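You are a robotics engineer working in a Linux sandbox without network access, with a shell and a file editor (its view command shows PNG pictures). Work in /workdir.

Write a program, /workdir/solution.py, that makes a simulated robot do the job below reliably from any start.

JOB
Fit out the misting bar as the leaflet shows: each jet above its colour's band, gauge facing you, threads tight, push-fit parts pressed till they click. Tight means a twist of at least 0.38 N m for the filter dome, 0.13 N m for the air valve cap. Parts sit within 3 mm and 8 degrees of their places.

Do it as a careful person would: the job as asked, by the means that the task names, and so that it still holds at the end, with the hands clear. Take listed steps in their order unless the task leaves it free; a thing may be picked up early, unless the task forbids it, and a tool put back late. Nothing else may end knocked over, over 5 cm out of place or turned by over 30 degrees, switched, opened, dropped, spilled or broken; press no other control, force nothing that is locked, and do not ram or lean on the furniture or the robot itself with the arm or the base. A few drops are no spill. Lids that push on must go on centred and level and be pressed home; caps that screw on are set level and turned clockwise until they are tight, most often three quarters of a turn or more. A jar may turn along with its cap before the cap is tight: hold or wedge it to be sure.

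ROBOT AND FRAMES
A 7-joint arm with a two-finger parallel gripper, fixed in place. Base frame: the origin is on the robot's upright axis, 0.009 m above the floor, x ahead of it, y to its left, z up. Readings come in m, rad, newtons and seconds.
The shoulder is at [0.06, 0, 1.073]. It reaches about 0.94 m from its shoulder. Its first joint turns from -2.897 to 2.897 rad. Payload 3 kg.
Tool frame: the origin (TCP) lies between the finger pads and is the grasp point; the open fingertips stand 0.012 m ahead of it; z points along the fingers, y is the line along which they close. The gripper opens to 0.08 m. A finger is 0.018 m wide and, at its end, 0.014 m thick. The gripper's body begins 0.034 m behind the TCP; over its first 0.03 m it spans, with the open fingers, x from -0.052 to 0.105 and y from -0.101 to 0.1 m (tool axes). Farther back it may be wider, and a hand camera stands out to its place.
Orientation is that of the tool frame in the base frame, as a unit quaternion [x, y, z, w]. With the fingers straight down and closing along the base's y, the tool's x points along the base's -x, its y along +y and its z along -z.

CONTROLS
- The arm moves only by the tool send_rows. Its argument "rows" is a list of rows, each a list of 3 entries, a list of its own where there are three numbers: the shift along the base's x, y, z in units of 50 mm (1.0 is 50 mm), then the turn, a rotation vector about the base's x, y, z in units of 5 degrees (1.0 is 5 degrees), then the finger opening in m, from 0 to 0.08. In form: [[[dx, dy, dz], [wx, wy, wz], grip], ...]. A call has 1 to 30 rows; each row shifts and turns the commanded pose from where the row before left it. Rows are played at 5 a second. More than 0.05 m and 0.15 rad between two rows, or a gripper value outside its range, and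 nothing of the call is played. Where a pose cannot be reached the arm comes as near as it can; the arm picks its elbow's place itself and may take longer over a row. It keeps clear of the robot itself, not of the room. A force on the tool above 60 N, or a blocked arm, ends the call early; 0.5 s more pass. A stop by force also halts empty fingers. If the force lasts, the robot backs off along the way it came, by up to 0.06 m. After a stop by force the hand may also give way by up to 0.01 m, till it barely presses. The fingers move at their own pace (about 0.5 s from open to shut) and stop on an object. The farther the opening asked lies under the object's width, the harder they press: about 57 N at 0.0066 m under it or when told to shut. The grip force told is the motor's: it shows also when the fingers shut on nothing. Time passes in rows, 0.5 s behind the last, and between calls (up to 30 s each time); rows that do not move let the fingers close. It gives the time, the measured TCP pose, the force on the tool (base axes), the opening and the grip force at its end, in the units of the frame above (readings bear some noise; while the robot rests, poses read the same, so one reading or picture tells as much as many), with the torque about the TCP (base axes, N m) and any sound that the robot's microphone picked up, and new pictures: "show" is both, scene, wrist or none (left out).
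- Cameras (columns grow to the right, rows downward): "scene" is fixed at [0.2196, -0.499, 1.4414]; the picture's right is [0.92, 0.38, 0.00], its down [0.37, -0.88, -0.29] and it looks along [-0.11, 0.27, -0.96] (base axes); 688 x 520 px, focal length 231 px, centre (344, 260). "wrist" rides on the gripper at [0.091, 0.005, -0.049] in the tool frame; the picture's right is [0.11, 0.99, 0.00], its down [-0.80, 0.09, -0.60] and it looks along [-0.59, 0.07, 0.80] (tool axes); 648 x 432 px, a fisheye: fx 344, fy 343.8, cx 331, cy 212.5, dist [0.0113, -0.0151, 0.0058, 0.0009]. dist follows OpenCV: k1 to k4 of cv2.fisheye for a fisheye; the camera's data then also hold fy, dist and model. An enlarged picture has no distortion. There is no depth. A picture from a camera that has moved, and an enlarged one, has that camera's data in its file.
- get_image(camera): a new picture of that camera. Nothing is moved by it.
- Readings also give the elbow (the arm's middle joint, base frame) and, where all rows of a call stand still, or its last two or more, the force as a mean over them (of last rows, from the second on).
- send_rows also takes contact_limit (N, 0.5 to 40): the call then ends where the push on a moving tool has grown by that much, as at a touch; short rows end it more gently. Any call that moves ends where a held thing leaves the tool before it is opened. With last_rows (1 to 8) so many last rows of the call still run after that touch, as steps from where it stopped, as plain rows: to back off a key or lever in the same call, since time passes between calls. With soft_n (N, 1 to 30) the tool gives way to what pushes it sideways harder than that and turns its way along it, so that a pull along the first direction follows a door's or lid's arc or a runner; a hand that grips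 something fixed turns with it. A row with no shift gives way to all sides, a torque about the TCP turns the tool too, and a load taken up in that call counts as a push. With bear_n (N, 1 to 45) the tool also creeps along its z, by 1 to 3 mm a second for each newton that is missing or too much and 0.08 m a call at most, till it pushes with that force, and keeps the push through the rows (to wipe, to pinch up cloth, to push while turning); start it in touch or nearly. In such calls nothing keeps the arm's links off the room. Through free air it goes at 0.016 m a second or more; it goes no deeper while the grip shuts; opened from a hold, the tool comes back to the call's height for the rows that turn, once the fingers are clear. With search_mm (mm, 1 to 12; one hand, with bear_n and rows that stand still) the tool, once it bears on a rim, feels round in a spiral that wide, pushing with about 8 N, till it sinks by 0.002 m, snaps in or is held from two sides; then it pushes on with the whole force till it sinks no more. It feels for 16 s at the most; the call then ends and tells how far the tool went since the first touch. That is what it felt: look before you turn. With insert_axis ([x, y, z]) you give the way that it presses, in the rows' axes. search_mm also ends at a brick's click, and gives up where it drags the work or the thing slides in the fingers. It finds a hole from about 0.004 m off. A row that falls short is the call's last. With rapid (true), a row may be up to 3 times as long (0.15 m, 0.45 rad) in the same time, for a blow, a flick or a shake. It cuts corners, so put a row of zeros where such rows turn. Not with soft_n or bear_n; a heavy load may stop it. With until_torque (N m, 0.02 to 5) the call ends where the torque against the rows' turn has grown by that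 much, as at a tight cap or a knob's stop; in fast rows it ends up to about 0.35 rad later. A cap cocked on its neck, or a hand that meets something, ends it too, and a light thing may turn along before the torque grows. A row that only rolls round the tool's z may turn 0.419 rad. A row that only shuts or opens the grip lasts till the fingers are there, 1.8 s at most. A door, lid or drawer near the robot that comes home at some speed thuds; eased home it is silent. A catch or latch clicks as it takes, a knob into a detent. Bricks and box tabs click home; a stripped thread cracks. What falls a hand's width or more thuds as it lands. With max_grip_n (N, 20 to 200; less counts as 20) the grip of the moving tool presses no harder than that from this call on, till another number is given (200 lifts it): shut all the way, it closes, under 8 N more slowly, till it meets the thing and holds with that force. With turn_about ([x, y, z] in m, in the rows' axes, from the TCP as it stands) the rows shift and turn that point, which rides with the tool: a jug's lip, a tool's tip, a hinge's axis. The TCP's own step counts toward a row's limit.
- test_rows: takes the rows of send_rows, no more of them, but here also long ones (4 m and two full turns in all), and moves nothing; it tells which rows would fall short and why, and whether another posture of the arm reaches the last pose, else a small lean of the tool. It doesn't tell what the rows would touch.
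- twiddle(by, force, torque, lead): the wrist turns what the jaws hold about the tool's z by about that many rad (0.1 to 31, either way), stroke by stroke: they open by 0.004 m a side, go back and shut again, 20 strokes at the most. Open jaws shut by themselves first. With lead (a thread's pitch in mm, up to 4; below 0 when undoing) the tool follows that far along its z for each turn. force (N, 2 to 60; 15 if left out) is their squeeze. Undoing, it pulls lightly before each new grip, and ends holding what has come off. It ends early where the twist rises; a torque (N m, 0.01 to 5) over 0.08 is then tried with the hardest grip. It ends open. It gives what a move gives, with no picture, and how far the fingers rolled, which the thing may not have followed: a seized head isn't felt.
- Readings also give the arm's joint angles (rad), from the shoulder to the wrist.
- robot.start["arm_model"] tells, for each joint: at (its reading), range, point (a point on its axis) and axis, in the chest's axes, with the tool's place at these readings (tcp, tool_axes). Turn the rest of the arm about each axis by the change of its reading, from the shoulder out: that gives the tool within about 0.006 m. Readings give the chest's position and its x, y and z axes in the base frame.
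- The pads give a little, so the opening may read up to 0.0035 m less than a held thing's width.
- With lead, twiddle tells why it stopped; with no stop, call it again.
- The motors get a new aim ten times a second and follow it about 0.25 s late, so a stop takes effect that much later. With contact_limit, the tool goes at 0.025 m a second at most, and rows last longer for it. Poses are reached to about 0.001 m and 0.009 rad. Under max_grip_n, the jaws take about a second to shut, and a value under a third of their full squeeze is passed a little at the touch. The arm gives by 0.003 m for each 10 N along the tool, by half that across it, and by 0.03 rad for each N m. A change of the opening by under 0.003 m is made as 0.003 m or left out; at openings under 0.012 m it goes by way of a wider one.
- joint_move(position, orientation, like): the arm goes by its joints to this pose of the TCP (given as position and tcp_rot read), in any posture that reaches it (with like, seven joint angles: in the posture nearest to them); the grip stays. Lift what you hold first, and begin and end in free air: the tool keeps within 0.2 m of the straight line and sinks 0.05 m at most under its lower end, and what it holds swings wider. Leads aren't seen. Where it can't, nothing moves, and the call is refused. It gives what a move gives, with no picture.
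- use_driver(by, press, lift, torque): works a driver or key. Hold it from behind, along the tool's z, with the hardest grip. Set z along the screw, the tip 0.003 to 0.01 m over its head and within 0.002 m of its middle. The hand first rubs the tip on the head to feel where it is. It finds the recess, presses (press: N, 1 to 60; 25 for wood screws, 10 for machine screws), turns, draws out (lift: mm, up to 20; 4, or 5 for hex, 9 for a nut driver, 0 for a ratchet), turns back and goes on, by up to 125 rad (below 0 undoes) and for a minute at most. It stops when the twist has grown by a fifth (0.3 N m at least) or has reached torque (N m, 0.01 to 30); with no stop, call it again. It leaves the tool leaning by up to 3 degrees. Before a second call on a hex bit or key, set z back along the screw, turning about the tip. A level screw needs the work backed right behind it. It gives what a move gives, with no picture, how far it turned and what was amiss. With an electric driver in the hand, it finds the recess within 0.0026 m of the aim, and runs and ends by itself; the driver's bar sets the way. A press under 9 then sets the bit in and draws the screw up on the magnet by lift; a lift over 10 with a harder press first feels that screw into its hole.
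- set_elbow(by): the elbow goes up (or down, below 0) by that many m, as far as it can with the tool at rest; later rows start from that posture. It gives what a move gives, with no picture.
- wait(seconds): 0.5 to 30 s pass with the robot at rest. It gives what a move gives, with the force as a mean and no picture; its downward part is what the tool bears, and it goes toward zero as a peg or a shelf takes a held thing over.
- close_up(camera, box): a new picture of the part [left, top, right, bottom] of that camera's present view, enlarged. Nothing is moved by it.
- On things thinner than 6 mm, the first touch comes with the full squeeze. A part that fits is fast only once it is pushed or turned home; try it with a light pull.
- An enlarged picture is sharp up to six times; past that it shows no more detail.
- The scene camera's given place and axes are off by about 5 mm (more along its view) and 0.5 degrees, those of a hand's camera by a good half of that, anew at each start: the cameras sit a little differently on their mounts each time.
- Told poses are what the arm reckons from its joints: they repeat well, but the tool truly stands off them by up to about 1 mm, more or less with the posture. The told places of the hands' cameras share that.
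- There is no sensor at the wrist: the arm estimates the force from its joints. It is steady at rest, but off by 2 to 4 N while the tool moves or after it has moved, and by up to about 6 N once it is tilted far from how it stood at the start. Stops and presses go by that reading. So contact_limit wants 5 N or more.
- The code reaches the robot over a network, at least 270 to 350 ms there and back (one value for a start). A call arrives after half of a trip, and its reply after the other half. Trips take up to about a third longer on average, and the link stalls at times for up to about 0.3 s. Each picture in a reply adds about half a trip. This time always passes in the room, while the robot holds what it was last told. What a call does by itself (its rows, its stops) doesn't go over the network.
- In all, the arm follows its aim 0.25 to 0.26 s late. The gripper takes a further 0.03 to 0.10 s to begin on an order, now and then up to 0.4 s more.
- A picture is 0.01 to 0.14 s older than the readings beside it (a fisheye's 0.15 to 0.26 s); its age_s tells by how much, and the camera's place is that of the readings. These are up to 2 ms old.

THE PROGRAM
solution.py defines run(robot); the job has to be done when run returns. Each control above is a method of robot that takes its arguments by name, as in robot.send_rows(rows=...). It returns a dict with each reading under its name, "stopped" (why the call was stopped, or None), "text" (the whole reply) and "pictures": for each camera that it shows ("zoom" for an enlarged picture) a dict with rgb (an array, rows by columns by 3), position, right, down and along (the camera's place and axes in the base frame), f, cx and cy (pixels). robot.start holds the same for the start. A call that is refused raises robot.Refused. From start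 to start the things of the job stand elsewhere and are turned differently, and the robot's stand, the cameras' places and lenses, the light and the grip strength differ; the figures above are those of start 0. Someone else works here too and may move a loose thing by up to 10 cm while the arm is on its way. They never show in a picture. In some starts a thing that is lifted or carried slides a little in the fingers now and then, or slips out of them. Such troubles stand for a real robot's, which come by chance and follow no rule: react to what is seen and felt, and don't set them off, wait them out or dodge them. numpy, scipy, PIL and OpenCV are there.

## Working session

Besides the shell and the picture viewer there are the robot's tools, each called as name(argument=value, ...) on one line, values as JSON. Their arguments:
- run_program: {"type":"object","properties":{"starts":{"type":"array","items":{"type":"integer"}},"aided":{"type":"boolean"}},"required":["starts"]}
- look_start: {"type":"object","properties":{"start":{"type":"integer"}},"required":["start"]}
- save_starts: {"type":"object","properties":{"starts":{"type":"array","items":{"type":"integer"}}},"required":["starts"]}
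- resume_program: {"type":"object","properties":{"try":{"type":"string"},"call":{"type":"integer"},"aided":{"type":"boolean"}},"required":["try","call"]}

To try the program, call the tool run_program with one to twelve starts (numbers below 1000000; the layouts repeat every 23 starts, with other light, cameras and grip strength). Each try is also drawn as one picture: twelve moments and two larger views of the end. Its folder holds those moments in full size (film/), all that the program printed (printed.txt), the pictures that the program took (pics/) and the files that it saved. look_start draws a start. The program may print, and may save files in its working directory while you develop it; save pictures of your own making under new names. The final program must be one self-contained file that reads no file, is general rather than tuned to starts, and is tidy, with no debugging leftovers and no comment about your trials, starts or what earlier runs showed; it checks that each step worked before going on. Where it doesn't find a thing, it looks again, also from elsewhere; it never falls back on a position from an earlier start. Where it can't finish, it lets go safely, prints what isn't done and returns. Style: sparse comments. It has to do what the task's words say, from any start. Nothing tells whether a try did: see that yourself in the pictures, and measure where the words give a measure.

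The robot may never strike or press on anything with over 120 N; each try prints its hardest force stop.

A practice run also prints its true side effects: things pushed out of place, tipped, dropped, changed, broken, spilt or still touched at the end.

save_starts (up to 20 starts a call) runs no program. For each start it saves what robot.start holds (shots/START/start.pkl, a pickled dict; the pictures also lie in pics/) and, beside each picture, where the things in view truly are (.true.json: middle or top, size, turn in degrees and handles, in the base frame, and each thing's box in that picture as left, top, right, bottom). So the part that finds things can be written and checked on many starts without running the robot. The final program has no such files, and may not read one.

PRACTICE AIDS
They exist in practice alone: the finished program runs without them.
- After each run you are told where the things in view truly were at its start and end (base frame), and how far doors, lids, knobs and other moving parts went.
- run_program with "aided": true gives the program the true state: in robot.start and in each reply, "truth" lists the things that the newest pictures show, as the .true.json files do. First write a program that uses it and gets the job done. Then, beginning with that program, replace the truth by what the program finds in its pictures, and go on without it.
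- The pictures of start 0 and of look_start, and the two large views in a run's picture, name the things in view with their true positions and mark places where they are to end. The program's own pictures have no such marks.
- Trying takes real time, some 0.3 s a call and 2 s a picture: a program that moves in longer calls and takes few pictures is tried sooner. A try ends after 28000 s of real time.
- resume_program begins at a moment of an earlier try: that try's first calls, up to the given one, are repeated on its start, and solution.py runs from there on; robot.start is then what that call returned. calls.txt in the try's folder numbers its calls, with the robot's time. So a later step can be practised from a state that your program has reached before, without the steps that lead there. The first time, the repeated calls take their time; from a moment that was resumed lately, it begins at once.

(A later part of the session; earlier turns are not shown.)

```bash
cd /workdir; cat dev/dbg.py dev/build.py dev/lg.sh dev/ln.sh dev/ed.py dev/lib.py dev/ring.py
```

```text
# ---- dev layer
import pickle, time, traceback
np.set_printoptions(precision=2,suppress=True,linewidth=200)
LOG=open('log.txt','w'); NP=[0]; J=[None]; VIEW=[None]
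def L(*a): print(*a,file=LOG,flush=True)
def dumpv(v):
    d=dict(v.__dict__); d['cache']={}
    for k in('told','cam','tool'): d[k]=None if d[k] is None else (d[k].p,d[k].R)
    d['rgb']=None
    return d
def loc(p): return (J[0].bench.bar.local(p)*1e3).round(1) if J[0] and J[0].bench else p
def pos(po): return None if po is None else '%s tilt %.1f az %.0f'%(loc(po.p),np.degrees(angle(po.axis,UP)),np.degrees(azimuth(po.axis@J[0].bench.bar.R)))
def draw(view,items,name):
    im=np.clip(255*(view.rgb/255.)**0.7,0,255).astype(np.uint8).copy()
    for sh,po in items:
        if po is None: continue
        m=Match(view,sh,po,0.001)
        if m.count:
            for (u,v),s in zip(m.uv,m.support()): cv2.circle(im,(int(u*16),int(v*16)),24,(0,255,0) if s>.5 else (255,0,255),-1,cv2.LINE_AA,4)
    cv2.imwrite('d%03d_%s.jpg'%(NP[0],name.replace(' ','_')),im[...,::-1])
class Spy:
    def __init__(s,r): s.r=r; s.start=r.start; s.Refused=r.Refused
    def __getattr__(s,n):
        def f(**k):
            r=getattr(s.r,n)(**k); NP[0]+=1
            if 'position' in r and n not in('close_up','get_image'):
                R=J[0].bench.bar.R if J[0] and J[0].bench else np.eye(3)
                L('  #%d'%NP[0],n[:4],len(k.get('rows',())),{a:b for a,b in k.items() if a!='rows'} or '','t%.0f'%r['time'],loc(r['position']),'F',(np.array(r['ft_force'])@R).round(0),'w%.1f g%.1f'%(r['gripper_width']*1e3,r['grip_force']),('TOUCH' if 'as was asked' in (r['stopped'] or '') else (r['stopped'] or '').split(';')[0]),r.get('heard',''),r.get('fingers rolled',''))
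            return r
        return f
def wrapm(cls,name,post=None,pre=None):
    old=getattr(cls,name)
    def new(s,*a,**k):
        c=pre(s,*a,**k) if pre else None
        try: r=old(s,*a,**k)
        except Setback as e:
            if not getattr(e,'told',0): L('SETBACK',name,e); e.told=1
            if post and name in('sight','check_hold'): post(s,c,None,*a,**k)
            raise
        if post: post(s,c,r,*a,**k)
        return r
    setattr(cls,name,new)
def keepview(s,c,r,*a): VIEW[0]=r; pickle.dump(dumpv(r),open('v%03d.pkl'%NP[0],'wb'))
wrapm(Arm,'close_up',keepview)
def p_sight(s,c,r,part,slot=None,view=None):
    pose=slot.seat if slot else c
    sc,po=s.bench.score; L(' %s#%d'%('seat' if slot else 'sight',NP[0]),part.name,'%.2f'%sc,pos(po),'moved',None if po is None else loc(po.p)-loc(pose.p)); draw(VIEW[0],[(part.shape,po)],'see_'+part.name)
wrapm(Job,'sight',p_sight,lambda s,part,*a,**k:part.pose)
def p_dial(s,c,r,*a): L(' dial',np.array(s.__dict__.pop('marks',())))
wrapm(Bench,'find_dial',p_dial)
def p_hold(s,c,r):
    part,c,n=c
    if n==NP[0]: return
    g=UP*HANDLING[part.kind].grip*MM; po=s.arm.tool*s.hold
    L(' hold#%d'%NP[0],part.name,'%.2f'%s.bench.likeness(VIEW[0],part,po,())[0],'d',(s.hold(g)-c(g))*1e3,'rot',np.degrees(rotvec(s.hold.R@c.R.T)),'grip',s.hold(g)*1e3); draw(VIEW[0],[(part.shape,po)],'hold_'+part.name)
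wrapm(Job,'check_hold',p_hold,lambda s:(s.held,s.hold,NP[0]))
def p_mouth(s,c,r,slot):
    L(' mouth#%d'%NP[0],r@s.bench.bar.R*1e3,'q',s.arm.joints); draw(VIEW[0],[(slot.host[0],slot.host[1].shifted(r))],'mouth_'+slot.name)
wrapm(Job,'sight_mouth',p_mouth)
wrapm(Job,'lower',lambda s,c,r,low,h:L(' lowered#%d: calls %d tool-lowest'%(NP[0],NP[0]-c),loc(s.arm.tool.p)-loc(low.p),'allowed %.1f'%((h-low.p[2])*1e3),'lean %.0f'%np.degrees(angle(low.axis,-UP))),lambda s,*a:NP[0])
P2=lambda p:p and (p.p,p.R)
def save(s,part,slot):
    B=s.bench; Lf=B.leaflet
    L('== #%d'%NP[0],'slot',s.slots.index(slot),part.name,pos(part.pose))
    pickle.dump(dict(bar=P2(B.bar),sc=B.mm/MM,mount=s.arm.mount,white=B.white,bands=B.bands,parts=[(P2(p.pose),p.fitted,p.hue) for p in B.parts],rack=P2(B.rack),board=P2(B.board),peg=P2(B.sites.get('peg')),leaf=Lf and (P2(Lf[0]),Lf[1]),wood=B.wood,front=B.front,slot=s.slots.index(slot)),open('s%03d.pkl'%NP[0],'wb'))
wrapm(Job,'advance',None,save)
def p_fill(s,c,r,slot):
    L('FILLED' if r else 'FAILED',slot.name)
    if not r: print('FAILED',slot.name)
wrapm(Job,'fill',p_fill)
wrapm(Job,'__init__',None,lambda s,r:J.__setitem__(0,s))
def restore(d):
    P=lambda p:p and Pose(*p)
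    ca,rb=Bench.__dict__['colour_at'],Bench.read_bands; Bench.colour_at=staticmethod(lambda s:d['white']); Bench.read_bands=lambda s,v:d['bands']
    B=Bench(P(d['bar']),d['sc'],[]); Bench.colour_at,Bench.read_bands=ca,rb
    for p,(q,f,h) in zip(B.parts,d['parts']): p.pose,p.fitted,p.hue=P(q),f,h
    B.rack,B.board,B.wood,B.front=P(d['rack']),P(d['board']),d['wood'],d['front']; B.leaflet=d['leaf'] and (P(d['leaf'][0]),d['leaf'][1])
    if d['peg']: B.sites['peg']=P(d['peg'])
    return B
_run=run; STATE=None; ONLY=None
def run(robot):
    robot=Spy(robot)
    try:
        if STATE is None and ONLY is None: return _run(robot)
        job=Job(robot)
        if STATE is None: job.find_bar(); job.survey(); first=0
        else:
            d=pickle.loads(STATE); job.bench=restore(d); job.arm.mount=d['mount']; job.slots=job.bench.slots(); first=d['slot']
        for i in ONLY or range(first,18): job.fill(job.slots[i])
    except Exception: traceback.print_exc(file=LOG); LOG.flush(); print(traceback.format_exc()[-600:])
import sys,glob
# build.py [state.pkl|-] [slots...]
s=''.join(open(f).read() for f in sorted(glob.glob('/workdir/src/*.py')))+open('/workdir/dev/dbg.py').read()
a=sys.argv[1:]
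if a and a[0]!='-': s+='STATE=%r\n'%open(a[0],'rb').read()
if a[1:]: s+='ONLY=%r\n'%[int(x) for x in a[1:]]
open('/workdir/solution.py','w').write(s); compile(s,'s','exec')
# lg.sh run : short event log
grep -E "^==|SETBACK|FAILED|left the|thud|Error" /workdir/runs/$1/log.txt | sed -E 's/ \{[^}]*\}//; s/ +/ /g; s/SETBACK/SB/; s/the //g' | cut -c1-${2:-110}
# ln.sh run from to : log lines between calls
awk -v a=$2 -v b=$3 'match($0,/#[0-9]+/){n=substr($0,RSTART+1,RLENGTH-1)+0} n>=a&&n<=b' /workdir/runs/$1/log.txt | sed -E "s/ send [0-9]+//; s/'//g; s/contact_limit: /c/; s/max_grip_n: /g/; s/ t[0-9]+ / /; s/\. / /g; s/\.\]/]/g; s/ +/ /g; s/SETBACK/SB/; s/the //g" | cut -c1-150
def sub(f,*pairs):
    f='/workdir/'+(f if '/' in f else 'src/'+f); s=open(f).read()
    for a,b in pairs:
        if isinstance(a,tuple):
            i=s.index(a[0]); j=s.index(a[1],i) if a[1] else len(s); s=s[:i]+b+s[j:]
        else:
            assert a in s,a; s=s.replace(a,b)
    open(f,'w').write(s)
import pickle,sys,glob,json,time
exec(''.join(open(f).read() for f in sorted(glob.glob('/workdir/src/*.py'))))
from mont import mont
np.set_printoptions(precision=4,suppress=True,linewidth=200)
def draw(view,items,crop=None,others=()):
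    im=np.clip(255*(view.rgb/255.)**0.8,0,255).astype(np.uint8).copy(); U=[]
    for sh,po in items:
        m=Match(view,sh,po,0.001,others)
        if not m.count: continue
        for (u,v),s in zip(m.uv,m.support()): cv2.circle(im,(int(u*16),int(v*16)),16,(0,255,0) if s>.5 else (255,0,255),-1,cv2.LINE_AA,4)
        U.append(m.uv)
    if crop and U:
        U=np.concatenate(U); c=(U.min(0)+U.max(0))/2; h=(U.max(0)-U.min(0)).max()/2*1.4+3
        im=cv2.warpAffine(im,np.array([[1,0,h-c[0]],[0,1,h-c[1]]])*crop/2/h,(crop,crop),flags=cv2.INTER_AREA)
    elif crop: im=cv2.resize(im,(crop,crop))
    return im
def truth(s):
    th={}
    for k in range(s%23,32,23):
      for c in ('scene','wrist'):
        for t in json.load(open(f'/workdir/shots/{k}/pics/000_{c}.true.json'))['things']:
            if not any(n==t['name'] and (norm(np.array(c)-t['centre'])<.01 or 'mist' not in n) for n,c in th): th[(t['name'],tuple(t['centre']))]=t
    return list(th.values())
def undump(d):
    v=View.__new__(View); v.__dict__.update(d); v.cache={}
    for k in('told','cam','tool'): setattr(v,k,None if d[k] is None else Pose(*d[k]))
    return v
def survey(s):
    f=sorted(glob.glob(f'/workdir/runs/*_start{s}/survey.pkl'))[-1]
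    D,b,st=pickle.load(open(f,'rb')); V={}
    for n,d in D: V.setdefault(n,[]).append(undump(d))
    return V,Pose(*b),st
def cal(s):
    V,_,st=survey(s); p,R,sc,mount=pickle.load(open('/workdir/dev/cal.pkl','rb'))[s]
    for vs in V.values():
        for v in vs: v.remount(mount)
    return V,Pose(p,R),sc,mount,st
class FakeRobot:
    def __init__(s,st): s.start=st
    def get_image(s,camera): return s.start
def bench(s):
    V,bar,sc,m,st=cal(s); B=Bench(bar,sc,V['cal']); d=pickle.load(open(f'/workdir/dev/bench/bench{s}.pkl','rb')); P=lambda p:p and Pose(*p)
    for p,q in zip(B.parts,d['parts']): p.pose=P(q)
    B.rack,B.board,B.wood,B.front=P(d['rack']),P(d['board']),d['wood'],d['front']; B.leaflet=d['leaf'] and (P(d['leaf'][0]),d['leaf'][1])
    if d['peg']: B.sites['peg']=P(d['peg'])
    A=Arm(FakeRobot(st)); A.mount=m
    return B,A,V
def runview(run,n):
    v=undump(pickle.load(open(f'/workdir/runs/{run}/v{n:03d}.pkl','rb')))
    vs=sorted(int(f.split('/v')[-1][:-4]) for f in glob.glob(f'/workdir/runs/{run}/v*.pkl')); ps=sorted(glob.glob(f'/workdir/runs/{run}/pics/*_zoom.png'),key=lambda f:int(f.split('/')[-1].split('_')[0]))
    v.rgb=cv2.imread(ps[vs.index(n)])[...,::-1].copy(); return v
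RESUMED={}
def runbench(run,n):
    d=pickle.load(open(f'/workdir/runs/{run}/s{n:03d}.pkl','rb')); P=lambda p:p and Pose(*p)
    ca,rb=Bench.__dict__['colour_at'],Bench.read_bands; Bench.colour_at=staticmethod(lambda s:d['white']); Bench.read_bands=lambda s,v:d['bands']
    B=Bench(P(d['bar']),d['sc'],[]); Bench.colour_at,Bench.read_bands=ca,rb
    for p,(q,f,h) in zip(B.parts,d['parts']): p.pose,p.fitted,p.hue=P(q),f,h
    B.rack,B.board,B.wood,B.front=P(d['rack']),P(d['board']),d['wood'],d['front']; B.leaflet=d['leaf'] and (P(d['leaf'][0]),d['leaf'][1])
    if d['peg']: B.sites['peg']=P(d['peg'])
    A=Arm(FakeRobot(survey(int(run.split('start')[1])%23)[2])); A.mount=d['mount']
    return B,A
import re,glob,sys
for f in sorted(glob.glob(f'/workdir/runs/{sys.argv[1]}*/log.txt')):
    print(f.split('/')[-2]); on=False; out=[]; k=0
    for l in open(f):
        if l.startswith('=='):
            if on: print('  ',' '.join(out))
            on=' ring' in l; out=[l.split()[1]]; k=0
        if not on: continue
        m=re.search(r'#(\d+) send \d+ (\{.*\})? t\d+ \[(.*?)\] F \[(.*?)\] w([\d.-]+) g([\d.-]+)(.*)',l)
        if m:
            if 'contact_limit\': 9' in l: k=1; out.append('z%s:'%m[3].split()[2]); G=[]
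            elif k and 'max_grip' in l: G.append(m[5]+'/'+m[6])
            elif k: out+=['n%d'%(len(G)//2)]+G[1::2][-3:]+['| up',m[3].split()[2]+':'+m[5]+'/'+m[6]+'!'*('left' in l)]; k=0
            elif 'left' in l: out.append('left@%s g%s'%(m[3].split(),m[6]))
        m=re.search(r'hold#\d+ ring ([\d.]+) d \[(.*?)\] rot \[(.*?)\]',l)
        if m: out.append('H%s d%s r%s'%(m[1],[round(float(x)) for x in m[2].split()],[round(float(x)) for x in m[3].split()][:2]))
        if 'seat#' in l: out.append('SEAT '+l.split()[2]+l.split('moved')[1].strip())
    if on: print('  ',' '.join(out))
```

```bash
cd /workdir; grep -n "twid" runs/035_start*/log.txt | sed -E 's/\{.*\}//' | cut -c1-190; cat runs/036_start1/printed.txt | head -40
```

```text
runs/035_start1/log.txt:300:  #305 twid 0  t567 [248.9  -0.3  81.2] F [ 2. -1.  1.] w54.5 g0.2 the twist at the wrist rose to the torque asked for  13.666
runs/035_start1/log.txt:354:  #355 twid 0  t718 [-129.7    0.3  102. ] F [1. 0. 1.] w71.3 g0.2   17.802
runs/035_start1/log.txt:355:  #356 twid 0  t766 [-157.6   26.   105.1] F [ 0. -1.  0.] w0.0 g31.3 the grip shut on nothing  4.102
runs/035_start10/log.txt:499:  #497 twid 0  t916 [240.4   0.8  77.5] F [-1. -2.  1.] w53.6 g0.0 the twist at the wrist rose to the torque asked for  12.322
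runs/035_start10/log.txt:553:  #547 twid 0  t1085 [-126.     1.8   97.1] F [ 1. -1.  0.] w68.8 g0.2   17.575
runs/035_start10/log.txt:554:  #548 twid 0  t1126 [-129.4   -1.5  100. ] F [-0. -1.  2.] w68.8 g0.0 the twist at the wrist rose to the torque asked for  4.695
runs/035_start14/log.txt:134:  #139 twid 0  t363 [247.    0.1  77.9] F [-2.  1.  1.] w53.4 g0.2 the twist at the wrist rose to the torque asked for  14.853
runs/035_start14/log.txt:163:  #164 twid 0  t479 [-127.     1.2   97.7] F [-2.  1.  0.] w71.1 g0.1 the twist at the wrist rose to the torque asked for  13.806
runs/035_start15/log.txt:180:  #187 twid 0  t448 [261.8   0.8  84.6] F [-0. -0.  0.] w58.2 g0.0 the twist at the wrist rose to the torque asked for  13.038
runs/035_start15/log.txt:220:  #222 twid 0  t591 [-135.2   -0.6  102.6] F [-2.  1. -0.] w73.8 g0.2 the twist at the wrist rose to the torque asked for  15.708
runs/035_start16/log.txt:198:  #199 twid 0  t446 [281.    0.6  89.2] F [-1. -0. -2.] w62.8 g0.1 the twist at the wrist rose to the torque asked for  11.886
runs/035_start16/log.txt:227:  #224 twid 0  t572 [-145.5   -0.7  109.7] F [ 1.  0. -1.] w66.7 g0.1 the twist at the wrist rose to the torque asked for  14.888
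runs/035_start6/log.txt:129:  #134 twid 0  t326 [242.9   0.1  79.7] F [-0.  1.  1.] w53.8 g0.0 the twist at the wrist rose to the torque asked for  12.322
runs/035_start6/log.txt:157:  #158 twid 0  t453 [-127.2    0.9   98.2] F [1. 1. 0.] w69.7 g0.0 the twist at the wrist rose to the torque asked for  14.853
runs/035_start9/log.txt:133:  #138 twid 0  t316 [265.3  -0.2  86.2] F [-0. -0.  1.] w58.0 g0.1 the twist at the wrist rose to the torque asked for  13.928
runs/035_start9/log.txt:199:  #199 twid 0  t489 [-137.8    0.1  107.6] F [-1. -1. -1.] w73.8 g0.1   17.628
runs/035_start9/log.txt:200:  #200 twid 0  t512 [-138.5   -0.   108.3] F [-0.  0. -1.] w74.2 g0.1 the twist at the wrist rose to the torque asked for  0.209
[ 1.02  0.74 -0.12  1.58  0.1   0.83 -0.06]
time: 717.8 | position: [0.4821, 0.5558, 0.8392] | tcp_rot: [0.556, 0.831, 0.004, -0.007] | ft_force: [0.2, -0.4, 1.9] | mean force: [0.12, -0.49, 1.74] | torque: [0.05, 0.08, -0.02] | gripper_width: 0.0715 | grip_force: 0.1 | joint angles: [1.08, 0.75, -0.192, 1.59, 0.199, 0.815, 1.981] | elbow: [0.203, 0.2352, 1.249] | chest position: [0.0, -0.0001, 1.073] | chest axes: [[1.0, 0.0, 0.0], [0.0, 1.0, 0.0], [0.0, 0.0, 1.0]] | fingers rolled: 17.802 | strokes: 7
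time: 751.2 | position: [0.482, 0.5559, 0.8387] | tcp_rot: [-0.104, 0.995, -0.001, -0.006] | ft_force: [1.3, -2.3, 0.9] | mean force: [1.07, -2.19, 0.81] | torque: [0.29, 0.21, 0.08] | gripper_width: 0.0715 | grip_force: 0.0 | joint angles: [0.855, 0.749, 0.077, 1.578, -0.061, 0.827, 0.744] | elbow: [0.236, 0.2119, 1.2489] | chest position: [0.0, -0.0001, 1.073] | chest axes: [[1.0, 0.0, 0.0], [0.0, 1.0, 0.0], [0.0, 0.0, 1.0]] | fingers rolled: 1.1 | strokes: 4 | stopped: the twist at the wrist rose to the torque asked for
```

```bash
cd /workdir; cat src/a_geom.py src/b_lathe.py src/c_view.py
```

```text
"""Fits out the misting bar: finds each part with the hand camera, stands it upright and seats it."""
from collections import namedtuple
from functools import cached_property, lru_cache
from heapq import heapify, heappop, heappush
from itertools import islice, permutations, product

import cv2
import numpy as np
from scipy.optimize import least_squares
from scipy.spatial.transform import Rotation

MM = 0.001
EX, EY, UP = np.eye(3)


# ---------------------------------------------------------------- geometry

def unit(v):
    v = np.asarray(v, float)
    return v / (np.linalg.norm(v, axis=-1, keepdims=True) + 1e-12)


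def norm(v):
    return float(np.linalg.norm(v))


def turn(rotvec):
    return cv2.Rodrigues(np.asarray(rotvec, float))[0]


def rotvec(R):
    return Rotation.from_matrix(R).as_rotvec()


def angle(a, b):
    return float(np.arctan2(norm(np.cross(a, b)), np.dot(a, b)))


def swing(a, b):
    """The shortest rotation that takes direction a to direction b."""
    axis = np.cross(a, b)
    if norm(axis) < 1e-9:
        axis = np.cross(a, EX if abs(a[0]) < 0.9 else EY)
    return turn(unit(axis) * angle(a, b))


def heading(azimuth):
    return np.array([np.cos(azimuth), np.sin(azimuth), 0.0])


def azimuth(v):
    return float(np.arctan2(v[1], v[0]))


def wrap(a):
    return (a + np.pi) % (2 * np.pi) - np.pi


class Pose:
    def __init__(self, p=(0, 0, 0), R=None):
        self.p = np.array(p, float)
        self.R = np.eye(3) if R is None else np.array(R, float)

    def __mul__(self, other):
        return Pose(self.p + self.R @ other.p, self.R @ other.R)

    def __call__(self, points):
        return np.asarray(points) @ self.R.T + self.p

    @property
    def axis(self):
        return self.R[:, 2]

    def inv(self):
        return Pose(-self.p @ self.R, self.R.T)

    def local(self, points):
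        return (np.asarray(points) - self.p) @ self.R

    def shifted(self, d):
        return Pose(self.p + d, self.R)

    def turned(self, R, about):
        return Pose(about + R @ (self.p - about), R @ self.R)


class Lathe:
    """A turned solid. The profile is (radius, height) in mm, counter-clockwise round the material;
    creases are the corners that also show where they are not on the outline."""

    def __init__(self, profile, creases=(), place=None, scale=1.0):
        self.v = np.array(profile, float) * MM * scale
        self.creases = list(creases)
        place = place or Pose()
        self.place = Pose(place.p * scale, place.R)
        self.d = np.roll(self.v, -1, 0) - self.v
        self.n = unit(np.stack([self.d[:, 1], -self.d[:, 0]], 1))

    def crossings(self, P, D):
        """Distances along the rays P + t D at which they pass the surface (nan where they don't)."""
        (r0, h0), (dr, dh) = self.v.T, self.d.T
        flat = np.abs(dh) < 1e-6
        k = dr / np.where(flat, 1, dh)
        pz, dz = P[:, 2:], D[:, 2:]
        pp, pd, dd = [(a[:, :2] * b[:, :2]).sum(1, keepdims=True) for a, b in ((P, P), (P, D), (D, D))]
        rp = r0 + k * (pz - h0)
        a, b, c = dd - (k * dz) ** 2, pd - rp * k * dz, pp - rp ** 2
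        with np.errstate(all="ignore"):
            root = np.sqrt(b * b - a * c)
            hits = []
            for t in ((-b + root) / a, (-b - root) / a):
                u = (pz + t * dz - h0) / dh
                hits.append(np.where(~flat & (u >= 0) & (u <= 1), t, np.nan))
            t = (h0 - pz) / dz
            u = (np.sqrt(pp + 2 * t * pd + t * t * dd) - r0) / dr
            hits.append(np.where(flat & (u >= 0) & (u <= 1), t, np.nan))
        return np.concatenate(hits, 1)

    def edges(self, eye, step):
        """Points, tangents and outward normals of the edges that may show from eye."""
        er, phi = np.hypot(eye[0], eye[1]), azimuth(eye)
        rows = []
        for i, ((r, h), d, n) in enumerate(zip(self.v, self.d, self.n)):
            before = self.n[i - 1]
            if r > 0:
                t = np.linspace(-np.pi, np.pi, max(12, int(2 * np.pi * r / step)), endpoint=False)
                a, b = [m[0] * (er * np.cos(t) - r) + m[1] * (eye[2] - h) > 0 for m in (before, n)]
                convex = before[0] * n[1] - before[1] * n[0] > 0
                t = t[((a != b) & convex) | (a & b & (i in self.creases))]
                rows.append(np.column_stack([t, np.tile([r, h, 0, 0, 1, *unit(before + n), i], (len(t), 1))]))
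            if abs(n[0]) > 1e-3 and max(r, r + d[0]) > 0:
                cos = (r - n[1] * (eye[2] - h) / n[0]) / max(er, 1e-6)
                count = int(np.hypot(*d) / step + 0.5)
                if abs(cos) < 1 and count:
                    u = (np.arange(count) + 0.5) / count
                    for t in (np.arccos(cos), -np.arccos(cos)):
                        rows.append(np.column_stack([np.full(count, t), r + u * d[0], h + u * d[1],
                                                     np.tile([*unit(d), 0, *n], (count, 1)), i + u]))
        t, r, h, tr, th, around, nr, nh, where = np.concatenate(rows).T
        c, s = np.cos(t + phi), np.sin(t + phi)
        return (np.stack([r * c, r * s, h], 1), np.stack([tr * c - around * s, tr * s + around * c, th], 1),
                np.stack([nr * c, nr * s, nh], 1), where)

    def surface(self, step):
        points = []
        for v, d in zip(self.v, self.d):
            for u in np.arange(0, 1, step / max(np.hypot(*d), step)):
                r, h = v + u * d
                t = np.linspace(0, 2 * np.pi, int(2 * np.pi * r / step) + 1, endpoint=False)
                points.append(np.stack([r * np.cos(t), r * np.sin(t), np.full(len(t), h)], 1))
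        return self.place(np.concatenate(points))


class Shape:
    """One or more turned solids in one frame; z is the way up once fitted."""

    def __init__(self, *lathes):
        self.lathes = lathes
        self.points = np.concatenate([lathe.surface(3 * MM) for lathe in lathes])
        low, self.height = self.points[:, 2].min(), self.points[:, 2].max()
        self.middle = UP * (low + self.height) / 2
        self.radius = np.hypot(*self.points[:, :2].T).max()
        self.reach = np.linalg.norm(self.points - self.middle, axis=1).max()

    @cached_property
    def skin(self):
        return np.concatenate([lathe.surface(1.5 * MM) for lathe in self.lathes])

    def crossings(self, P, eye):
        D = unit(eye - P)
        return np.concatenate([l.crossings(l.place.local(P), D @ l.place.R) for l in self.lathes], 1)

    def edges(self, eye, step):
        """Visible edge points, their tangents and normals, and which of them lie on the outline."""
        found = []
        for k, lathe in enumerate(self.lathes):
            P, T, N, where = lathe.edges(lathe.place.local(eye), step)
            found.append((lathe.place(P), T @ lathe.place.R.T, N @ lathe.place.R.T, where + 100 * k))
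        P, T, N, where = [np.concatenate(x) for x in zip(*found)]
        t = self.crossings(P + N * 0.05 * MM, eye)
        seen = ~(t > 0).any(1)
        self.where = where[seen]
        return P[seen], T[seen], N[seen], ~(t[seen] < 0).any(1)


# ---------------------------------------------------------------- pictures

FINE = (2 * MM, 1.2 * MM, 0.7 * MM)


class View:
    """A picture with its camera. mount is the hand camera's correction (shift, turn) in tool axes."""

    def __init__(self, pic, tool=None, mount=None, opening=0.08):
        self.rgb = pic["rgb"]
        self.f = np.array([pic["f"], pic.get("fy", pic["f"])])
        self.c = np.array([pic["cx"], pic["cy"]])
        self.dist = np.array(pic["dist"]) if pic.get("model") == "fisheye" else None
        self.told = Pose(pic["position"], np.array([pic["right"], pic["down"], pic["along"]]).T)
        self.size = np.array(self.rgb.shape[1::-1])
        self.tool, self.opening, self.cam = tool, opening, self.told
        self.cache = {}
        if mount is not None:
            self.remount(mount)

    def remount(self, mount):
        R = self.tool.R
        self.cam = Pose(self.told.p + R @ mount[:3], turn(R @ mount[3:]) @ self.told.R)

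    def bend(self, t):
        return 1 + sum(k * t ** (2 * i + 2) for i, k in enumerate(self.dist))

    def project(self, points):
        d = self.cam.local(points)
        if self.dist is None:
            xy = d[..., :2] / np.maximum(d[..., 2:], 1e-4)
        else:
            r = np.linalg.norm(d[..., :2], axis=-1, keepdims=True) + 1e-12
            t = np.arctan2(r, d[..., 2:])
            xy = d[..., :2] / r * t * self.bend(np.minimum(t, 1.4))
        return xy * self.f + self.c - 0.5

    def ray(self, uv):
        xy = (np.asarray(uv, float) + 0.5 - self.c) / self.f
        z = np.ones_like(xy[..., :1])
        if self.dist is not None:
            t = r = np.linalg.norm(xy, axis=-1, keepdims=True) + 1e-12
            for _ in range(6):
                t = r / self.bend(t)
            xy, z = xy / r * np.sin(t), np.cos(t)
        return unit(np.concatenate([xy, z], -1) @ self.cam.R.T)

    def at_height(self, uv, z):
        d = self.ray(uv)
        return self.cam.p + d * (z - self.cam.p[2]) / np.minimum(d[..., 2:], -1e-3)

    def inside(self, uv, margin=0):
        return np.all((uv >= margin) & (uv <= self.size - 1 - margin), axis=-1)

    def centrality(self, uv):
        return 1 - 0.5 * np.abs(2 * uv / self.size - 1).max() ** 4

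    def covers(self, part, uv):
        middle = part.pose(part.shape.middle)
        return norm(self.project(middle) - uv) * self.pixel(middle) < part.shape.radius

    def pixel(self, point):
        """The size of a pixel at that point, in m."""
        return norm(point - self.cam.p) / self.f[0]

    def smooth(self, sigma):
        if sigma not in self.cache:
            self.cache[sigma] = cv2.GaussianBlur(self.rgb.astype(np.float32), (0, 0), sigma)
        return self.cache[sigma]


def sample(image, uv):
    uv = np.asarray(uv, np.float32)
    flat = uv.reshape(len(uv), -1, 2)
    out = cv2.remap(image, flat, None, cv2.INTER_LINEAR, borderMode=cv2.BORDER_REPLICATE)
    return out.reshape(uv.shape[:-1] + image.shape[2:])


def hidden(points, eye, others):
    """Which points lie behind one of the (shape, pose) pairs."""
    out = np.zeros(len(points), bool)
    for shape, pose in others:
        middle = pose(shape.middle) - eye
        near = np.linalg.norm(np.cross(unit(points - eye), middle), axis=1) < shape.reach
        if near.any():
            out[near] |= (shape.crossings(pose.local(points[near]), pose.local(eye)) > 0.3 * MM).any(1)
    return out


def behind_hand(view, points):
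    if view.tool is None or not len(points):
        return np.zeros(len(points), bool)
    eye, ends = view.tool.local(view.cam.p), view.tool.local(points)
    out = np.zeros(len(points), bool)
    near = unit(ends - eye)[:, 0] < -0.6
    rays = ends[near] - eye + 1e-12
    for low, high in hand_boxes(view.opening)[:SEEN_BOXES]:
        a, b = (low - 0.7 * MM - eye) / rays, (high + 0.7 * MM - eye) / rays
        out[near] |= np.maximum(np.minimum(a, b).max(1), 0) < np.minimum(np.maximum(a, b).min(1), 1)
    return out


class Match:
    """A shape's edges in one view, each with the strongest picture edges within reach (m) of it."""

    def __init__(self, view, shape, pose, reach, others=()):
        self.view = view
        self.pixel = view.pixel(pose(shape.middle))
        step = max(shape.reach / 28, 1.5 * self.pixel)
        P, T, N, outline = shape.edges(pose.local(view.cam.p), step)
        W = pose(P)
        uv = view.project(W)
        keep = view.inside(uv, 4) & ~behind_hand(view, W) & ~hidden(W, view.cam.p, others)
        self.where = shape.where[keep]
        self.share = keep.mean()
        self.P, self.outline, self.uv = P[keep], outline[keep], uv[keep]
        self.count = int(keep.sum())
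        if not self.count:
            return
        t = unit(view.project(pose(self.P + 1e-5 * T[keep])) - self.uv)
        n = t[:, ::-1] * [1, -1]
        self.n = n * np.sign(((view.project(pose(self.P + 1e-5 * N[keep])) - self.uv) * n).sum(1) + 1e-12)[:, None]
        span = max(reach / self.pixel, 3.5)
        blur = 0.8 if span < 14 else 1.5 if span < 40 else 3.0
        stride = blur * 0.6
        along = np.arange(-int(span / stride) - 2, int(span / stride) + 3) * stride
        line = self.uv[:, None] + along[:, None] * self.n[:, None]
        rgb = sum(sample(view.smooth(blur), line + k * 1.6 * blur * t[:, None]) for k in (-1, 0, 1)) / 3
        d = rgb[:, 2:] - rgb[:, :-2]
        grey = d.mean(2, keepdims=True)
        g = np.sqrt(grey[..., 0] ** 2 + 2 * ((d - grey) ** 2).sum(2))
        a, b, c = g[:, :-2], g[:, 1:-1], g[:, 2:]
        strength = np.where((b > a) & (b >= c), b / (rgb[:, 2:-2].mean(2) + 25), 0)
        best = np.argsort(-strength, 1)[:, :3]
        a, b, c, self.strength = [np.take_along_axis(x, best, 1) for x in (a, b, c, strength)]
        self.offset = along[2:-2][best] + stride * np.clip(0.5 * (a - c) / np.minimum(a - 2 * b + c, -1e-6), -1, 1)
        self.weight = (np.clip((self.strength - 0.012) / 0.05, 0, 1)
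                       * np.sqrt(self.strength / (self.strength[:, :1] + 1e-9)))

    def moved(self, pose):
        return ((self.view.project(pose(self.P)) - self.uv) * self.n).sum(1)

    def support(self, slack=0.35 * MM):
        width = max(slack / self.pixel, 0.8)
        return (np.sqrt(self.weight) * np.exp(-0.5 * (self.offset / width) ** 4)).max(1)


def align(scene, prior, reaches, others=()):
    """Finds the numbers x for which scene(x), a list of (view, shape, pose), lies on the pictures' edges."""
    prior = np.array(prior, float)
    x = np.zeros(len(prior))
    for reach in reaches:
        matches = [Match(view, shape, pose, reach, others) for view, shape, pose in scene(x)]
        used = [m for m in matches if m.count]
        if not used:
            break
        columns = []
        for nudge in np.diag(prior * 1e-3):
            columns.append(np.concatenate([m.moved(s[2]) for m, s in zip(matches, scene(x + nudge)) if m.count]) * 1e3)
        J = np.array(columns).T
        offset, weight = [np.concatenate([getattr(m, k) for m in used]) for k in ("offset", "weight")]
        pixel = np.concatenate([np.full(m.count, m.pixel) for m in used])
        step = np.zeros(len(x))
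        for narrow in (0.7, 0.5, 0.4, 0.3, 0.25, 0.2):
            sigma = np.maximum(reach * narrow / pixel, 0.7)
            w = weight * np.exp(-0.5 * ((offset - (J @ step)[:, None]) / sigma[:, None]) ** 2)
            w /= (w.sum(1, keepdims=True) + 0.15) * 4 * sigma[:, None] ** 2
            step = np.linalg.solve(J.T @ (J * w.sum(1)[:, None]) + np.eye(len(x)), J.T @ (w * offset).sum(1) - x / prior)
        x = x + step * prior
    return x


def fit(views, shape, pose, spread, others=(), reaches=FINE, axes=np.eye(3)):
    """The pose, shifted and turned onto the pictures' edges by about spread (m and rad along the axes)."""
    def moved(x):
        return pose.turned(turn(axes @ x[3:]), pose(shape.middle)).shifted(axes @ x[:3])

    return moved(align(lambda x: [(view, shape, moved(x)) for view in views], spread, reaches, others))


class Hunt:
    """Slides a shape's edges over a coarse crop of a view, up to radius (m) from a point."""

    def __init__(self, view, shape, point, radius, tint=None, others=()):
        self.view, self.shape, self.others = view, shape, others
        pixel = view.pixel(point)
        self.cell = max(min(shape.reach / 24, shape.radius / 9), pixel)
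        self.k = self.cell / pixel
        self.slide = int(radius / self.cell) + 1
        half = self.slide + int(1.9 * shape.reach / self.cell) + 4
        self.size = 2 * half + 1
        self.corner = view.project(point) - half * self.k
        uv = self.corner + np.stack(np.meshgrid(*[np.arange(self.size)] * 2), -1) * self.k
        rgb = sample(view.smooth(0.8 if self.k < 2.5 else 1.5 if self.k < 5 else 3.0), uv)
        seen = view.inside(uv, self.k).astype(np.float32)
        gy, gx = np.gradient(rgb, axis=(0, 1))
        ty, tx = np.gradient(tint(rgb).astype(np.float32)) if tint else (0 * seen, 0 * seen)
        level = rgb.mean(2) + 25
        turns = np.arange(16) * np.pi / 8
        slopes = []
        for a in turns[:8]:
            d = gx * np.float32(np.cos(a)) + gy * np.float32(np.sin(a))
            grey = d.mean(2, keepdims=True)
            slopes.append(np.sqrt(grey[..., 0] ** 2 + 2 * ((d - grey) ** 2).sum(2)) / level)
        edges = [np.maximum(slopes[i] - 1.5 * slopes[i - 4], 0) / (slopes[i] + 0.035) * seen for i in range(8)] * 2
        steps = [np.clip(-2.2 * (tx * np.cos(a) + ty * np.sin(a)), -0.3, 1) * seen for a in turns]
        outlines = [(e + s) / 2 for e, s in zip(edges, steps)] if tint else edges
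        self.maps = [cv2.GaussianBlur(m.astype(np.float32), (0, 0), 0.6) for m in edges + outlines]

    def best(self, pose):
        """The best score of the shape turned like pose, and the pixel of its middle there."""
        view, width = self.view, 2 * self.slide + 1
        P, T, N, outline = self.shape.edges(pose.local(view.cam.p), 1.6 * self.cell)
        uv = view.project(pose(P))
        n = (view.project(pose(P + 1e-5 * T)) - uv)[:, ::-1] * [1, -1]
        n *= np.sign(((view.project(pose(P + 1e-5 * N)) - uv) * n).sum(1) + 1e-18)[:, None]
        index = np.round(np.arctan2(n[:, 1], n[:, 0]) * 8 / np.pi).astype(int) % 16 + 16 * outline
        at = np.round((uv - self.corner) / self.k).astype(int) - self.slide
        keep = ((at >= 0) & (at + width <= self.size)).all(1)
        keep &= ~behind_hand(view, pose(P)) & ~hidden(pose(P), view.cam.p, self.others)
        total = np.zeros((width, width), np.float32)
        for (u, v), i in zip(at[keep], index[keep]):
            total += self.maps[i][v:v + width, u:u + width]
        _, score, _, spot = cv2.minMaxLoc(total)
        return (score / max(keep.sum(), 0.5 * len(keep)),
                view.project(pose(self.shape.middle)) + (np.array(spot) - self.slide) * self.k)
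```

```bash
cd /workdir; for r in 1 10 14 15; do echo "--- $r"; sh dev/lg.sh 035_start$r 100 | head -70; done
```

```text
--- 1
== #35 slot 0 float [ 462.1 -155.5 -0.2] tilt 1.0 az -142
== #49 slot 1 ring [-256.9 -175.8 24.6] tilt 3.8 az -110
== #105 slot 2 cartridge [ -35.7 -236.9 -1.2] tilt 1.8 az 45
== #285 slot 3 cap [-317.8 -230.7 -1.5] tilt 2.2 az 5
== #300 slot 3 cap [248.9 0.1 71.1] tilt 0.4 az -109
== #308 slot 4 dome [-412.8 -33. 22.3] tilt 88.4 az 1
== #350 slot 4 dome [-129.9 0.7 66.7] tilt 1.6 az -79
SB advance arm did not get through (out of reach)
 #366 send 30 t786 [-127.4 -5.6 175.1] F [ 3. -2. 2.] w0.0 g41.3 stopped in row 5: held thing left t
== #371 slot 4 dome [ -60. -166. 0.] tilt 0.0 az -12
SB sight dome is not where it was expected
== #375 slot 4 dome None
SB sight dome is not where it was expected
== #397 slot 4 dome [245.9 8.7 31.8] tilt 90.8 az 0
SB advance there is no room to grip dome
== #401 slot 4 dome [254.2 19.4 6.7] tilt 3.1 az -24
TypeError: <lambda>() got an unexpected keyword argument 'view'
--- 10
== #45 slot 0 float [ 459.6 -129.2 -0.4] tilt 0.8 az -85
== #60 slot 1 ring [-247. -198.5 22.6] tilt 1.4 az -50
== #110 slot 1 ring [-124.5 -0.8 58.9] tilt 11.2 az 108
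== #131 slot 1 ring [-124.4 -0.7 58.4] tilt 11.2 az 113
== #152 slot 2 cartridge [ 85.3 -206.4 0.7] tilt 0.1 az -151
== #191 slot 2 cartridge [-124.4 -1.2 58. ] tilt 2.2 az 128
SB advance arm did not get through (out of reach)
== #205 slot 2 cartridge [ 60. -200. 0.] tilt 0.0 az -107
== #251 slot 2 cartridge [-124.2 -1.3 58.9] tilt 2.7 az 129
SB advance arm did not get through (out of reach)
== #298 slot 2 cartridge [ 60. -200. 0.] tilt 0.0 az 118
== #401 slot 2 cartridge [-124.2 -1. 58.7] tilt 2.1 az 120
SB advance arm did not get through (out of reach)
== #433 slot 2 cartridge [ 60. -200. 0.] tilt 0.0 az 105
== #478 slot 3 cap [312.3 63.4 -2.1] tilt 1.3 az -50
== #492 slot 3 cap [240.5 0.2 68.1] tilt 0.7 az -18
== #500 slot 4 dome [-314.6 -79.3 22.5] tilt 86.9 az -49
== #542 slot 4 dome [-124.5 -0.5 62.9] tilt 1.0 az 138
== #551 slot 5 gauge [-110.9 -136.8 8.2] tilt 89.2 az -50
== #562 slot 5 gauge [-103.6 -129.5 10.2] tilt 90.0 az -20
== #578 slot 5 gauge [-60.1 -0.1 43.5] tilt 0.6 az -33
== #598 slot 5 gauge [-59.8 -0.5 44.2] tilt 0.4 az 73
== #621 slot 6 riser [ 147. -140. 4.7] tilt 0.3 az -2
== #644 slot 7 riser [ 201.4 -128. 4.8] tilt 0.3 az -47
== #667 slot 8 riser [ 255.6 -116.2 4.6] tilt 0.1 az -83
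== #690 slot 9 riser [ 309.3 -103.2 4.9] tilt 0.1 az 28
== #713 slot 10 blue jet [ 260.8 -267.2 6.2] tilt 87.2 az 1
== #730 slot 11 orange jet [ -89.2 -225.7 7.3] tilt 89.6 az -51
== #741 slot 11 orange jet [ -92.1 -215.8 7.9] tilt 90.0 az -82
== #763 slot 12 green jet [325.7 -20.8 7.6] tilt 92.5 az 35
== #780 slot 13 red jet [ 110.7 -114.5 6.9] tilt 89.4 az -165
== #798 slot 14 spreader [ 46.2 -92.1 -0.4] tilt 0.9 az 112
== #818 slot 15 spreader [ 188.2 -255.6 -0.2] tilt 0.2 az -25
== #845 slot 16 spreader [ 134.2 -266.6 -0.5] tilt 2.5 az 46
== #866 slot 17 spreader [-32.4 -62.1 -0.4] tilt 0.5 az 148
--- 14
== #45 slot 0 float [ 113.1 -200.6 -0.3] tilt 0.6 az -18
== #59 slot 1 ring [-167.7 -205.6 23.4] tilt 1.3 az -155
== #105 slot 2 cartridge [ 420.6 -109.7 0.1] tilt 0.0 az -2
== #120 slot 3 cap [484.1 -40.8 -2.5] tilt 5.8 az -144
== #134 slot 3 cap [246.6 0. 70.9] tilt 0.4 az -125
== #142 slot 4 dome [-222.7 45. 23.4] tilt 91.4 az -118
== #159 slot 4 dome [-127.5 -0.7 63.6] tilt 1.6 az 130
== #167 slot 5 gauge [-263.3 -184.2 6.2] tilt 88.1 az 91
== #182 slot 5 gauge [-61. 0.7 45.7] tilt 0.6 az -31
== #204 slot 6 riser [187.6 -91.1 4.9] tilt 0.3 az 163
== #220 slot 7 riser [242.9 -89.2 4.4] tilt 0.9 az -30
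== #236 slot 8 riser [302.2 -89.3 4.3] tilt 1.0 az 178
== #251 slot 9 riser [357.9 -86.4 4.4] tilt 1.2 az -100
== #267 slot 10 blue jet [ 412.1 -239.6 7.1] tilt 89.2 az 144
== #287 slot 11 orange jet [ 276.9 -217.7 8. ] tilt 90.0 az -57
SB advance arm did not get through (out of reach)
== #293 slot 11 orange jet [ 276.9 -217.7 8. ] tilt 90.0 az -57
== #313 slot 12 green jet [439.7 -17.2 5.9] tilt 88.1 az -116
== #333 slot 13 red jet [367.8 8.2 6.9] tilt 89.1 az 170
== #344 slot 13 red jet [ 435.6 -137.3 8. ] tilt 90.0 az -11
== #369 slot 14 spreader [ 50. -145.5 0. ] tilt 0.6 az 137
== #391 slot 15 spreader [ 136.4 -281.8 0.2] tilt 1.4 az 55
== #408 slot 16 spreader [ 70.5 -77.8 -0.4] tilt 2.7 az 1
== #424 slot 17 spreader [-325.1 -96.1 -0.4] tilt 2.7 az 6
--- 15
== #37 slot 0 float [ 370. -210.2 -0.4] tilt 0.4 az -13
== #51 slot 1 ring [-237.9 -232.9 25.9] tilt 3.7 az -77
== #152 slot 2 cartridge [-157.7 -88.3 0.3] tilt 0.1 az 123
== #166 slot 3 cap [296.4 -33.5 7.2] tilt 0.6 az -44
== #182 slot 3 cap [261.4 0.1 74.7] tilt 0.2 az -125
== #190 slot 4 dome [-283. -62.8 24.3] tilt 90.4 az 163
== #202 slot 4 dome [-141.2 -99. 26.4] tilt 91.1 az -137
== #217 slot 4 dome [-134.9 -0.4 67.4] tilt 1.6 az 133
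== #225 slot 5 gauge [419.1 -26.2 6. ] tilt 84.2 az 46
== #236 slot 5 gauge [387.6 -53.8 11.1] tilt 90.0 az -13
== #252 slot 5 gauge [-64.4 0.7 46.9] tilt 0.2 az -25
== #271 slot 6 riser [ 129. -125.3 5.2] tilt 0.4 az -27
== #287 slot 7 riser [ 189.5 -122.6 5.2] tilt 0.4 az -60
== #303 slot 8 riser [ 250. -120.1 5.2] tilt 0.2 az -98
== #319 slot 9 riser [ 309.5 -115.9 5. ] tilt 0.2 az -40
== #335 slot 10 blue jet [ 35. -65.3 6.2] tilt 85.5 az 34
 #342 send 30 t838 [ -26.1 -147.5 122.5] F [-1. -1. -3.] w0.0 g25.6 stopped in row 30: held thing le
SB check_hold blue jet has slipped out of fingers
== #345 slot 10 blue jet None
== #359 slot 10 blue jet [ -4.3 -169.6 8.6] tilt 90.0 az -133
== #386 slot 11 orange jet [ 154. -265.6 8.4] tilt 93.2 az 37
== #397 slot 11 orange jet [ 0.5 -194. 8.6] tilt 90.0 az -173
== #424 slot 12 green jet [ 444.5 -206.6 8.1] tilt 89.9 az 137
== #443 slot 13 red jet [222.8 -75.1 6.9] tilt 86.8 az 26
== #454 slot 13 red jet [368.3 -31.9 8.6] tilt 90.0 az -65
== #474 slot 14 spreader [ 40. -132.2 -0.5] tilt 1.0 az 123
== #498 slot 15 spreader [ 49.9 -218.2 -0.5] tilt 0.6 az 151
== #515 slot 16 spreader [-329.6 -179.8 -0.5] tilt 1.3 az -38
== #532 slot 17 spreader [241.6 95. -0.3] tilt 1.1 az 44
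TypeError: <lambda>() got an unexpected keyword argument 'view'
```

```bash
cd /workdir; sh dev/ln.sh 035_start10 160 204 | cut -c1-120; echo; sh dev/ln.sh 035_start14 283 295
```

```text
 hold#160 cartridge 0.91 d [0.33 0.22 0.66] rot [-0.13 0.17 0 ] grip [ 0.33 0.22 -0.12]
 mouth#161 [ 0.1 -0.79 0.56] q [ 0.89 1.11 0.01 0.87 -0.01 1.16 -0.05]
 #162 [-124.9 0.6 121.1] F [ 0 -1 1] w27.1 g27.8 
 #163 {c8} [-124.9 0.2 115.9] F [-0 -1 0] w27.1 g27.6 TOUCH 
 #164 [-124.6 0.5 114 ] F [-2 -3 2] w27.1 g27.4 
 #165 [-124.5 0.4 114 ] F [-2 -0 2] w27.1 g27.7 
 #166 {c10} [-124.5 0.4 114 ] F [-1 -1 2] w27.1 g27.8 TOUCH 
 #167 [-125 1 113.8] F [ 1 -7 7] w27.1 g27.3 
 #168 [-125.4 1.2 113.7] F [ 3 -5 7] w27.1 g28.1 
 #169 [-125.6 1.2 113.7] F [ 3 -3 5] w27.1 g27.7 
 #170 [-125.5 0.7 113.7] F [-0 3 4] w27.1 g27.3 
 #171 [-125.3 0.7 113.7] F [-3 1 3] w27.1 g27.3 
 #172 [-125.1 0.9 113.7] F [-4 -1 3] w27.1 g27.3 
 #173 [-125.3 1.2 113.6] F [ 1 -6 5] w27.1 g27.8 
 #174 [-125.9 1.5 113.5] F [ 4 -5 5] w27.1 g26.9 
 #175 [-126.3 1.7 113.6] F [ 4 -1 5] w27.1 g26.9 
 #176 [-125.6 0.8 113.5] F [-2 5 2] w27.1 g27.4 
 #177 [-125 0.5 113.4] F [-4 4 2] w27.1 g27.5 
 #178 [-125 0.6 113.4] F [-4 -1 3] w27.1 g27.7 
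 #179 [-125.1 1.5 113.3] F [ 0 -6 5] w27.1 g27.8 
 #180 [-126.1 1.7 113.1] F [ 4 -4 4] w27.1 g27.4 
 #181 [-126.2 1.5 113.1] F [3 0 4] w27.1 g27.1 
 #182 [-125.7 0.8 113.3] F [-1 6 1] w27.1 g27.8 
 #183 [-124.3 -0.3 112.9] F [-3 1 3] w27.1 g27.3 
 #184 [-124.2 0 112.9] F [-3 -6 4] w27.1 g27.5 
 #185 [-125.2 1.4 112.7] F [ 1 -9 5] w27.1 g27.8 
 #186 [-127.1 2.4 111.1] F [ 1 -5 2] w27.1 g28.1 
 #187 [-127.2 2.5 110.4] F [ 1 -4 1] w27.1 g27.3 
 #188 {c10} [-127.4 2.4 108.6] F [ 0 -2 2] w27.1 g27.5 
 lowered#188: calls 26 tool-lowest [-2.8 2.8 0.7] allowed 1.5 lean 0
 #189 {g200} [-127.4 2.4 107.5] F [-1 -1 1] w37.1 g0.1 
 #190 [-127.6 2.7 152.1] F [ 1 -2 1] w37.1 g0.0 
 seat#191 cartridge 0.84 [-124.4 -1.2 58 ] tilt 2.2 az 128 moved [ 0.3 -1.2 2.6]
== #191 slot 2 cartridge [-124.4 -1.2 58 ] tilt 2.2 az 128
 #192 [-125.1 0.6 157.4] F [ 1 -0 1] w45.1 g0.0 
 sight#193 cartridge 0.91 [-125 -0.8 57.3] tilt 2.6 az 129 moved [-0.6 0.4 -0.7]
 #194 [-126.4 0.3 145.4] F [-1 -0 0] w45.1 g0.1 
 #195 {c9} [-126.9 1.1 108.8] F [-1 -1 1] w45.1 g0.1 
 #196 {g30} [-126.7 1.2 109 ] F [-0 -2 1] w27.1 g28.9 
 #197 [-125.2 -0.1 114.8] F [ 3 -1 -29] w27.2 g29.5 
 #198 [-126.1 1.4 138.5] F [-2 -2 0] w26.5 g26.3 
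SB advance arm did not get through (out of reach)
 #199 [-126.4 1.1 169.8] F [-1 -1 -1] w26.5 g26.1 
 #200 [ 124.3 -207.2 328.3] F [-1 -0 0] w26.5 g26.6 
 #201 [ 124.2 -207.1 328.3] F [-1 -0 0] w26.5 g26.2 
 #202 [ 58.9 -200.4 71 ] F [-0 -2 1] w26.5 g26.0 
 #203 {c7} [ 60 -200.8 65.3] F [-1 -1 1] w26.5 g26.1 TOUCH 
 #204 {g200} [ 60 -200.8 65.3] F [-1 -1 1] w36.5 g0.0 

 #283 [ -2.1 -10.3 123.1] F [ 2 6 37] w14.5 g41.3 snap 
 #284 [ -1.6 -9.9 122.2] F [ 1 1 -1] w14.5 g42.0 
 #285 {g200} [ -1.6 -10 123.6] F [1 0 0] w24.6 g0.2 
 #286 [ -1.5 -10.7 167.5] F [ 0 0 -1] w24.6 g0.1 
 seat#287 blue jet 0.95 [ 0.7 -0.1 109.8] tilt 0.2 az -72 moved [ 0.7 -0.1 0.9]
FILLED blue jet
== #287 slot 11 orange jet [ 276.9 -217.7 8 ] tilt 90.0 az -57
 #288 [ 162.6 -137 171.5] F [-1 2 1] w44.6 g0.1 
 #289 [ 163.2 -137 113.8] F [0 0 1] w44.6 g0.1 
SB advance arm did not get through (out of reach)
 #290 {g200} [ 163.1 -137 113.8] F [0 0 1] w44.6 g0.0 
 #291 [ 162.1 -136.8 145.6] F [ 0 1 -1] w44.6 g0.0 
 #292 [ 7.1 -195.4 329.5] F [0 2 0] w44.6 g0.0 
 #293 join 0 {position: [0.4484, 0.2826, 1.0778], like: [0.6266858455392093, -0.20826822332473585, 0.0007036692398601735, 2.2869711013791054, 0.005844
== #293 slot 11 orange jet [ 276.9 -217.7 8 ] tilt 90.0 az -57
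 #294 [ 285.8 -234.1 53.9] F [-0 -0 1] w44.6 g0.1 
 #295 [ 285.8 -234.1 54 ] F [-0 -0 1] w44.6 g0.1 
```

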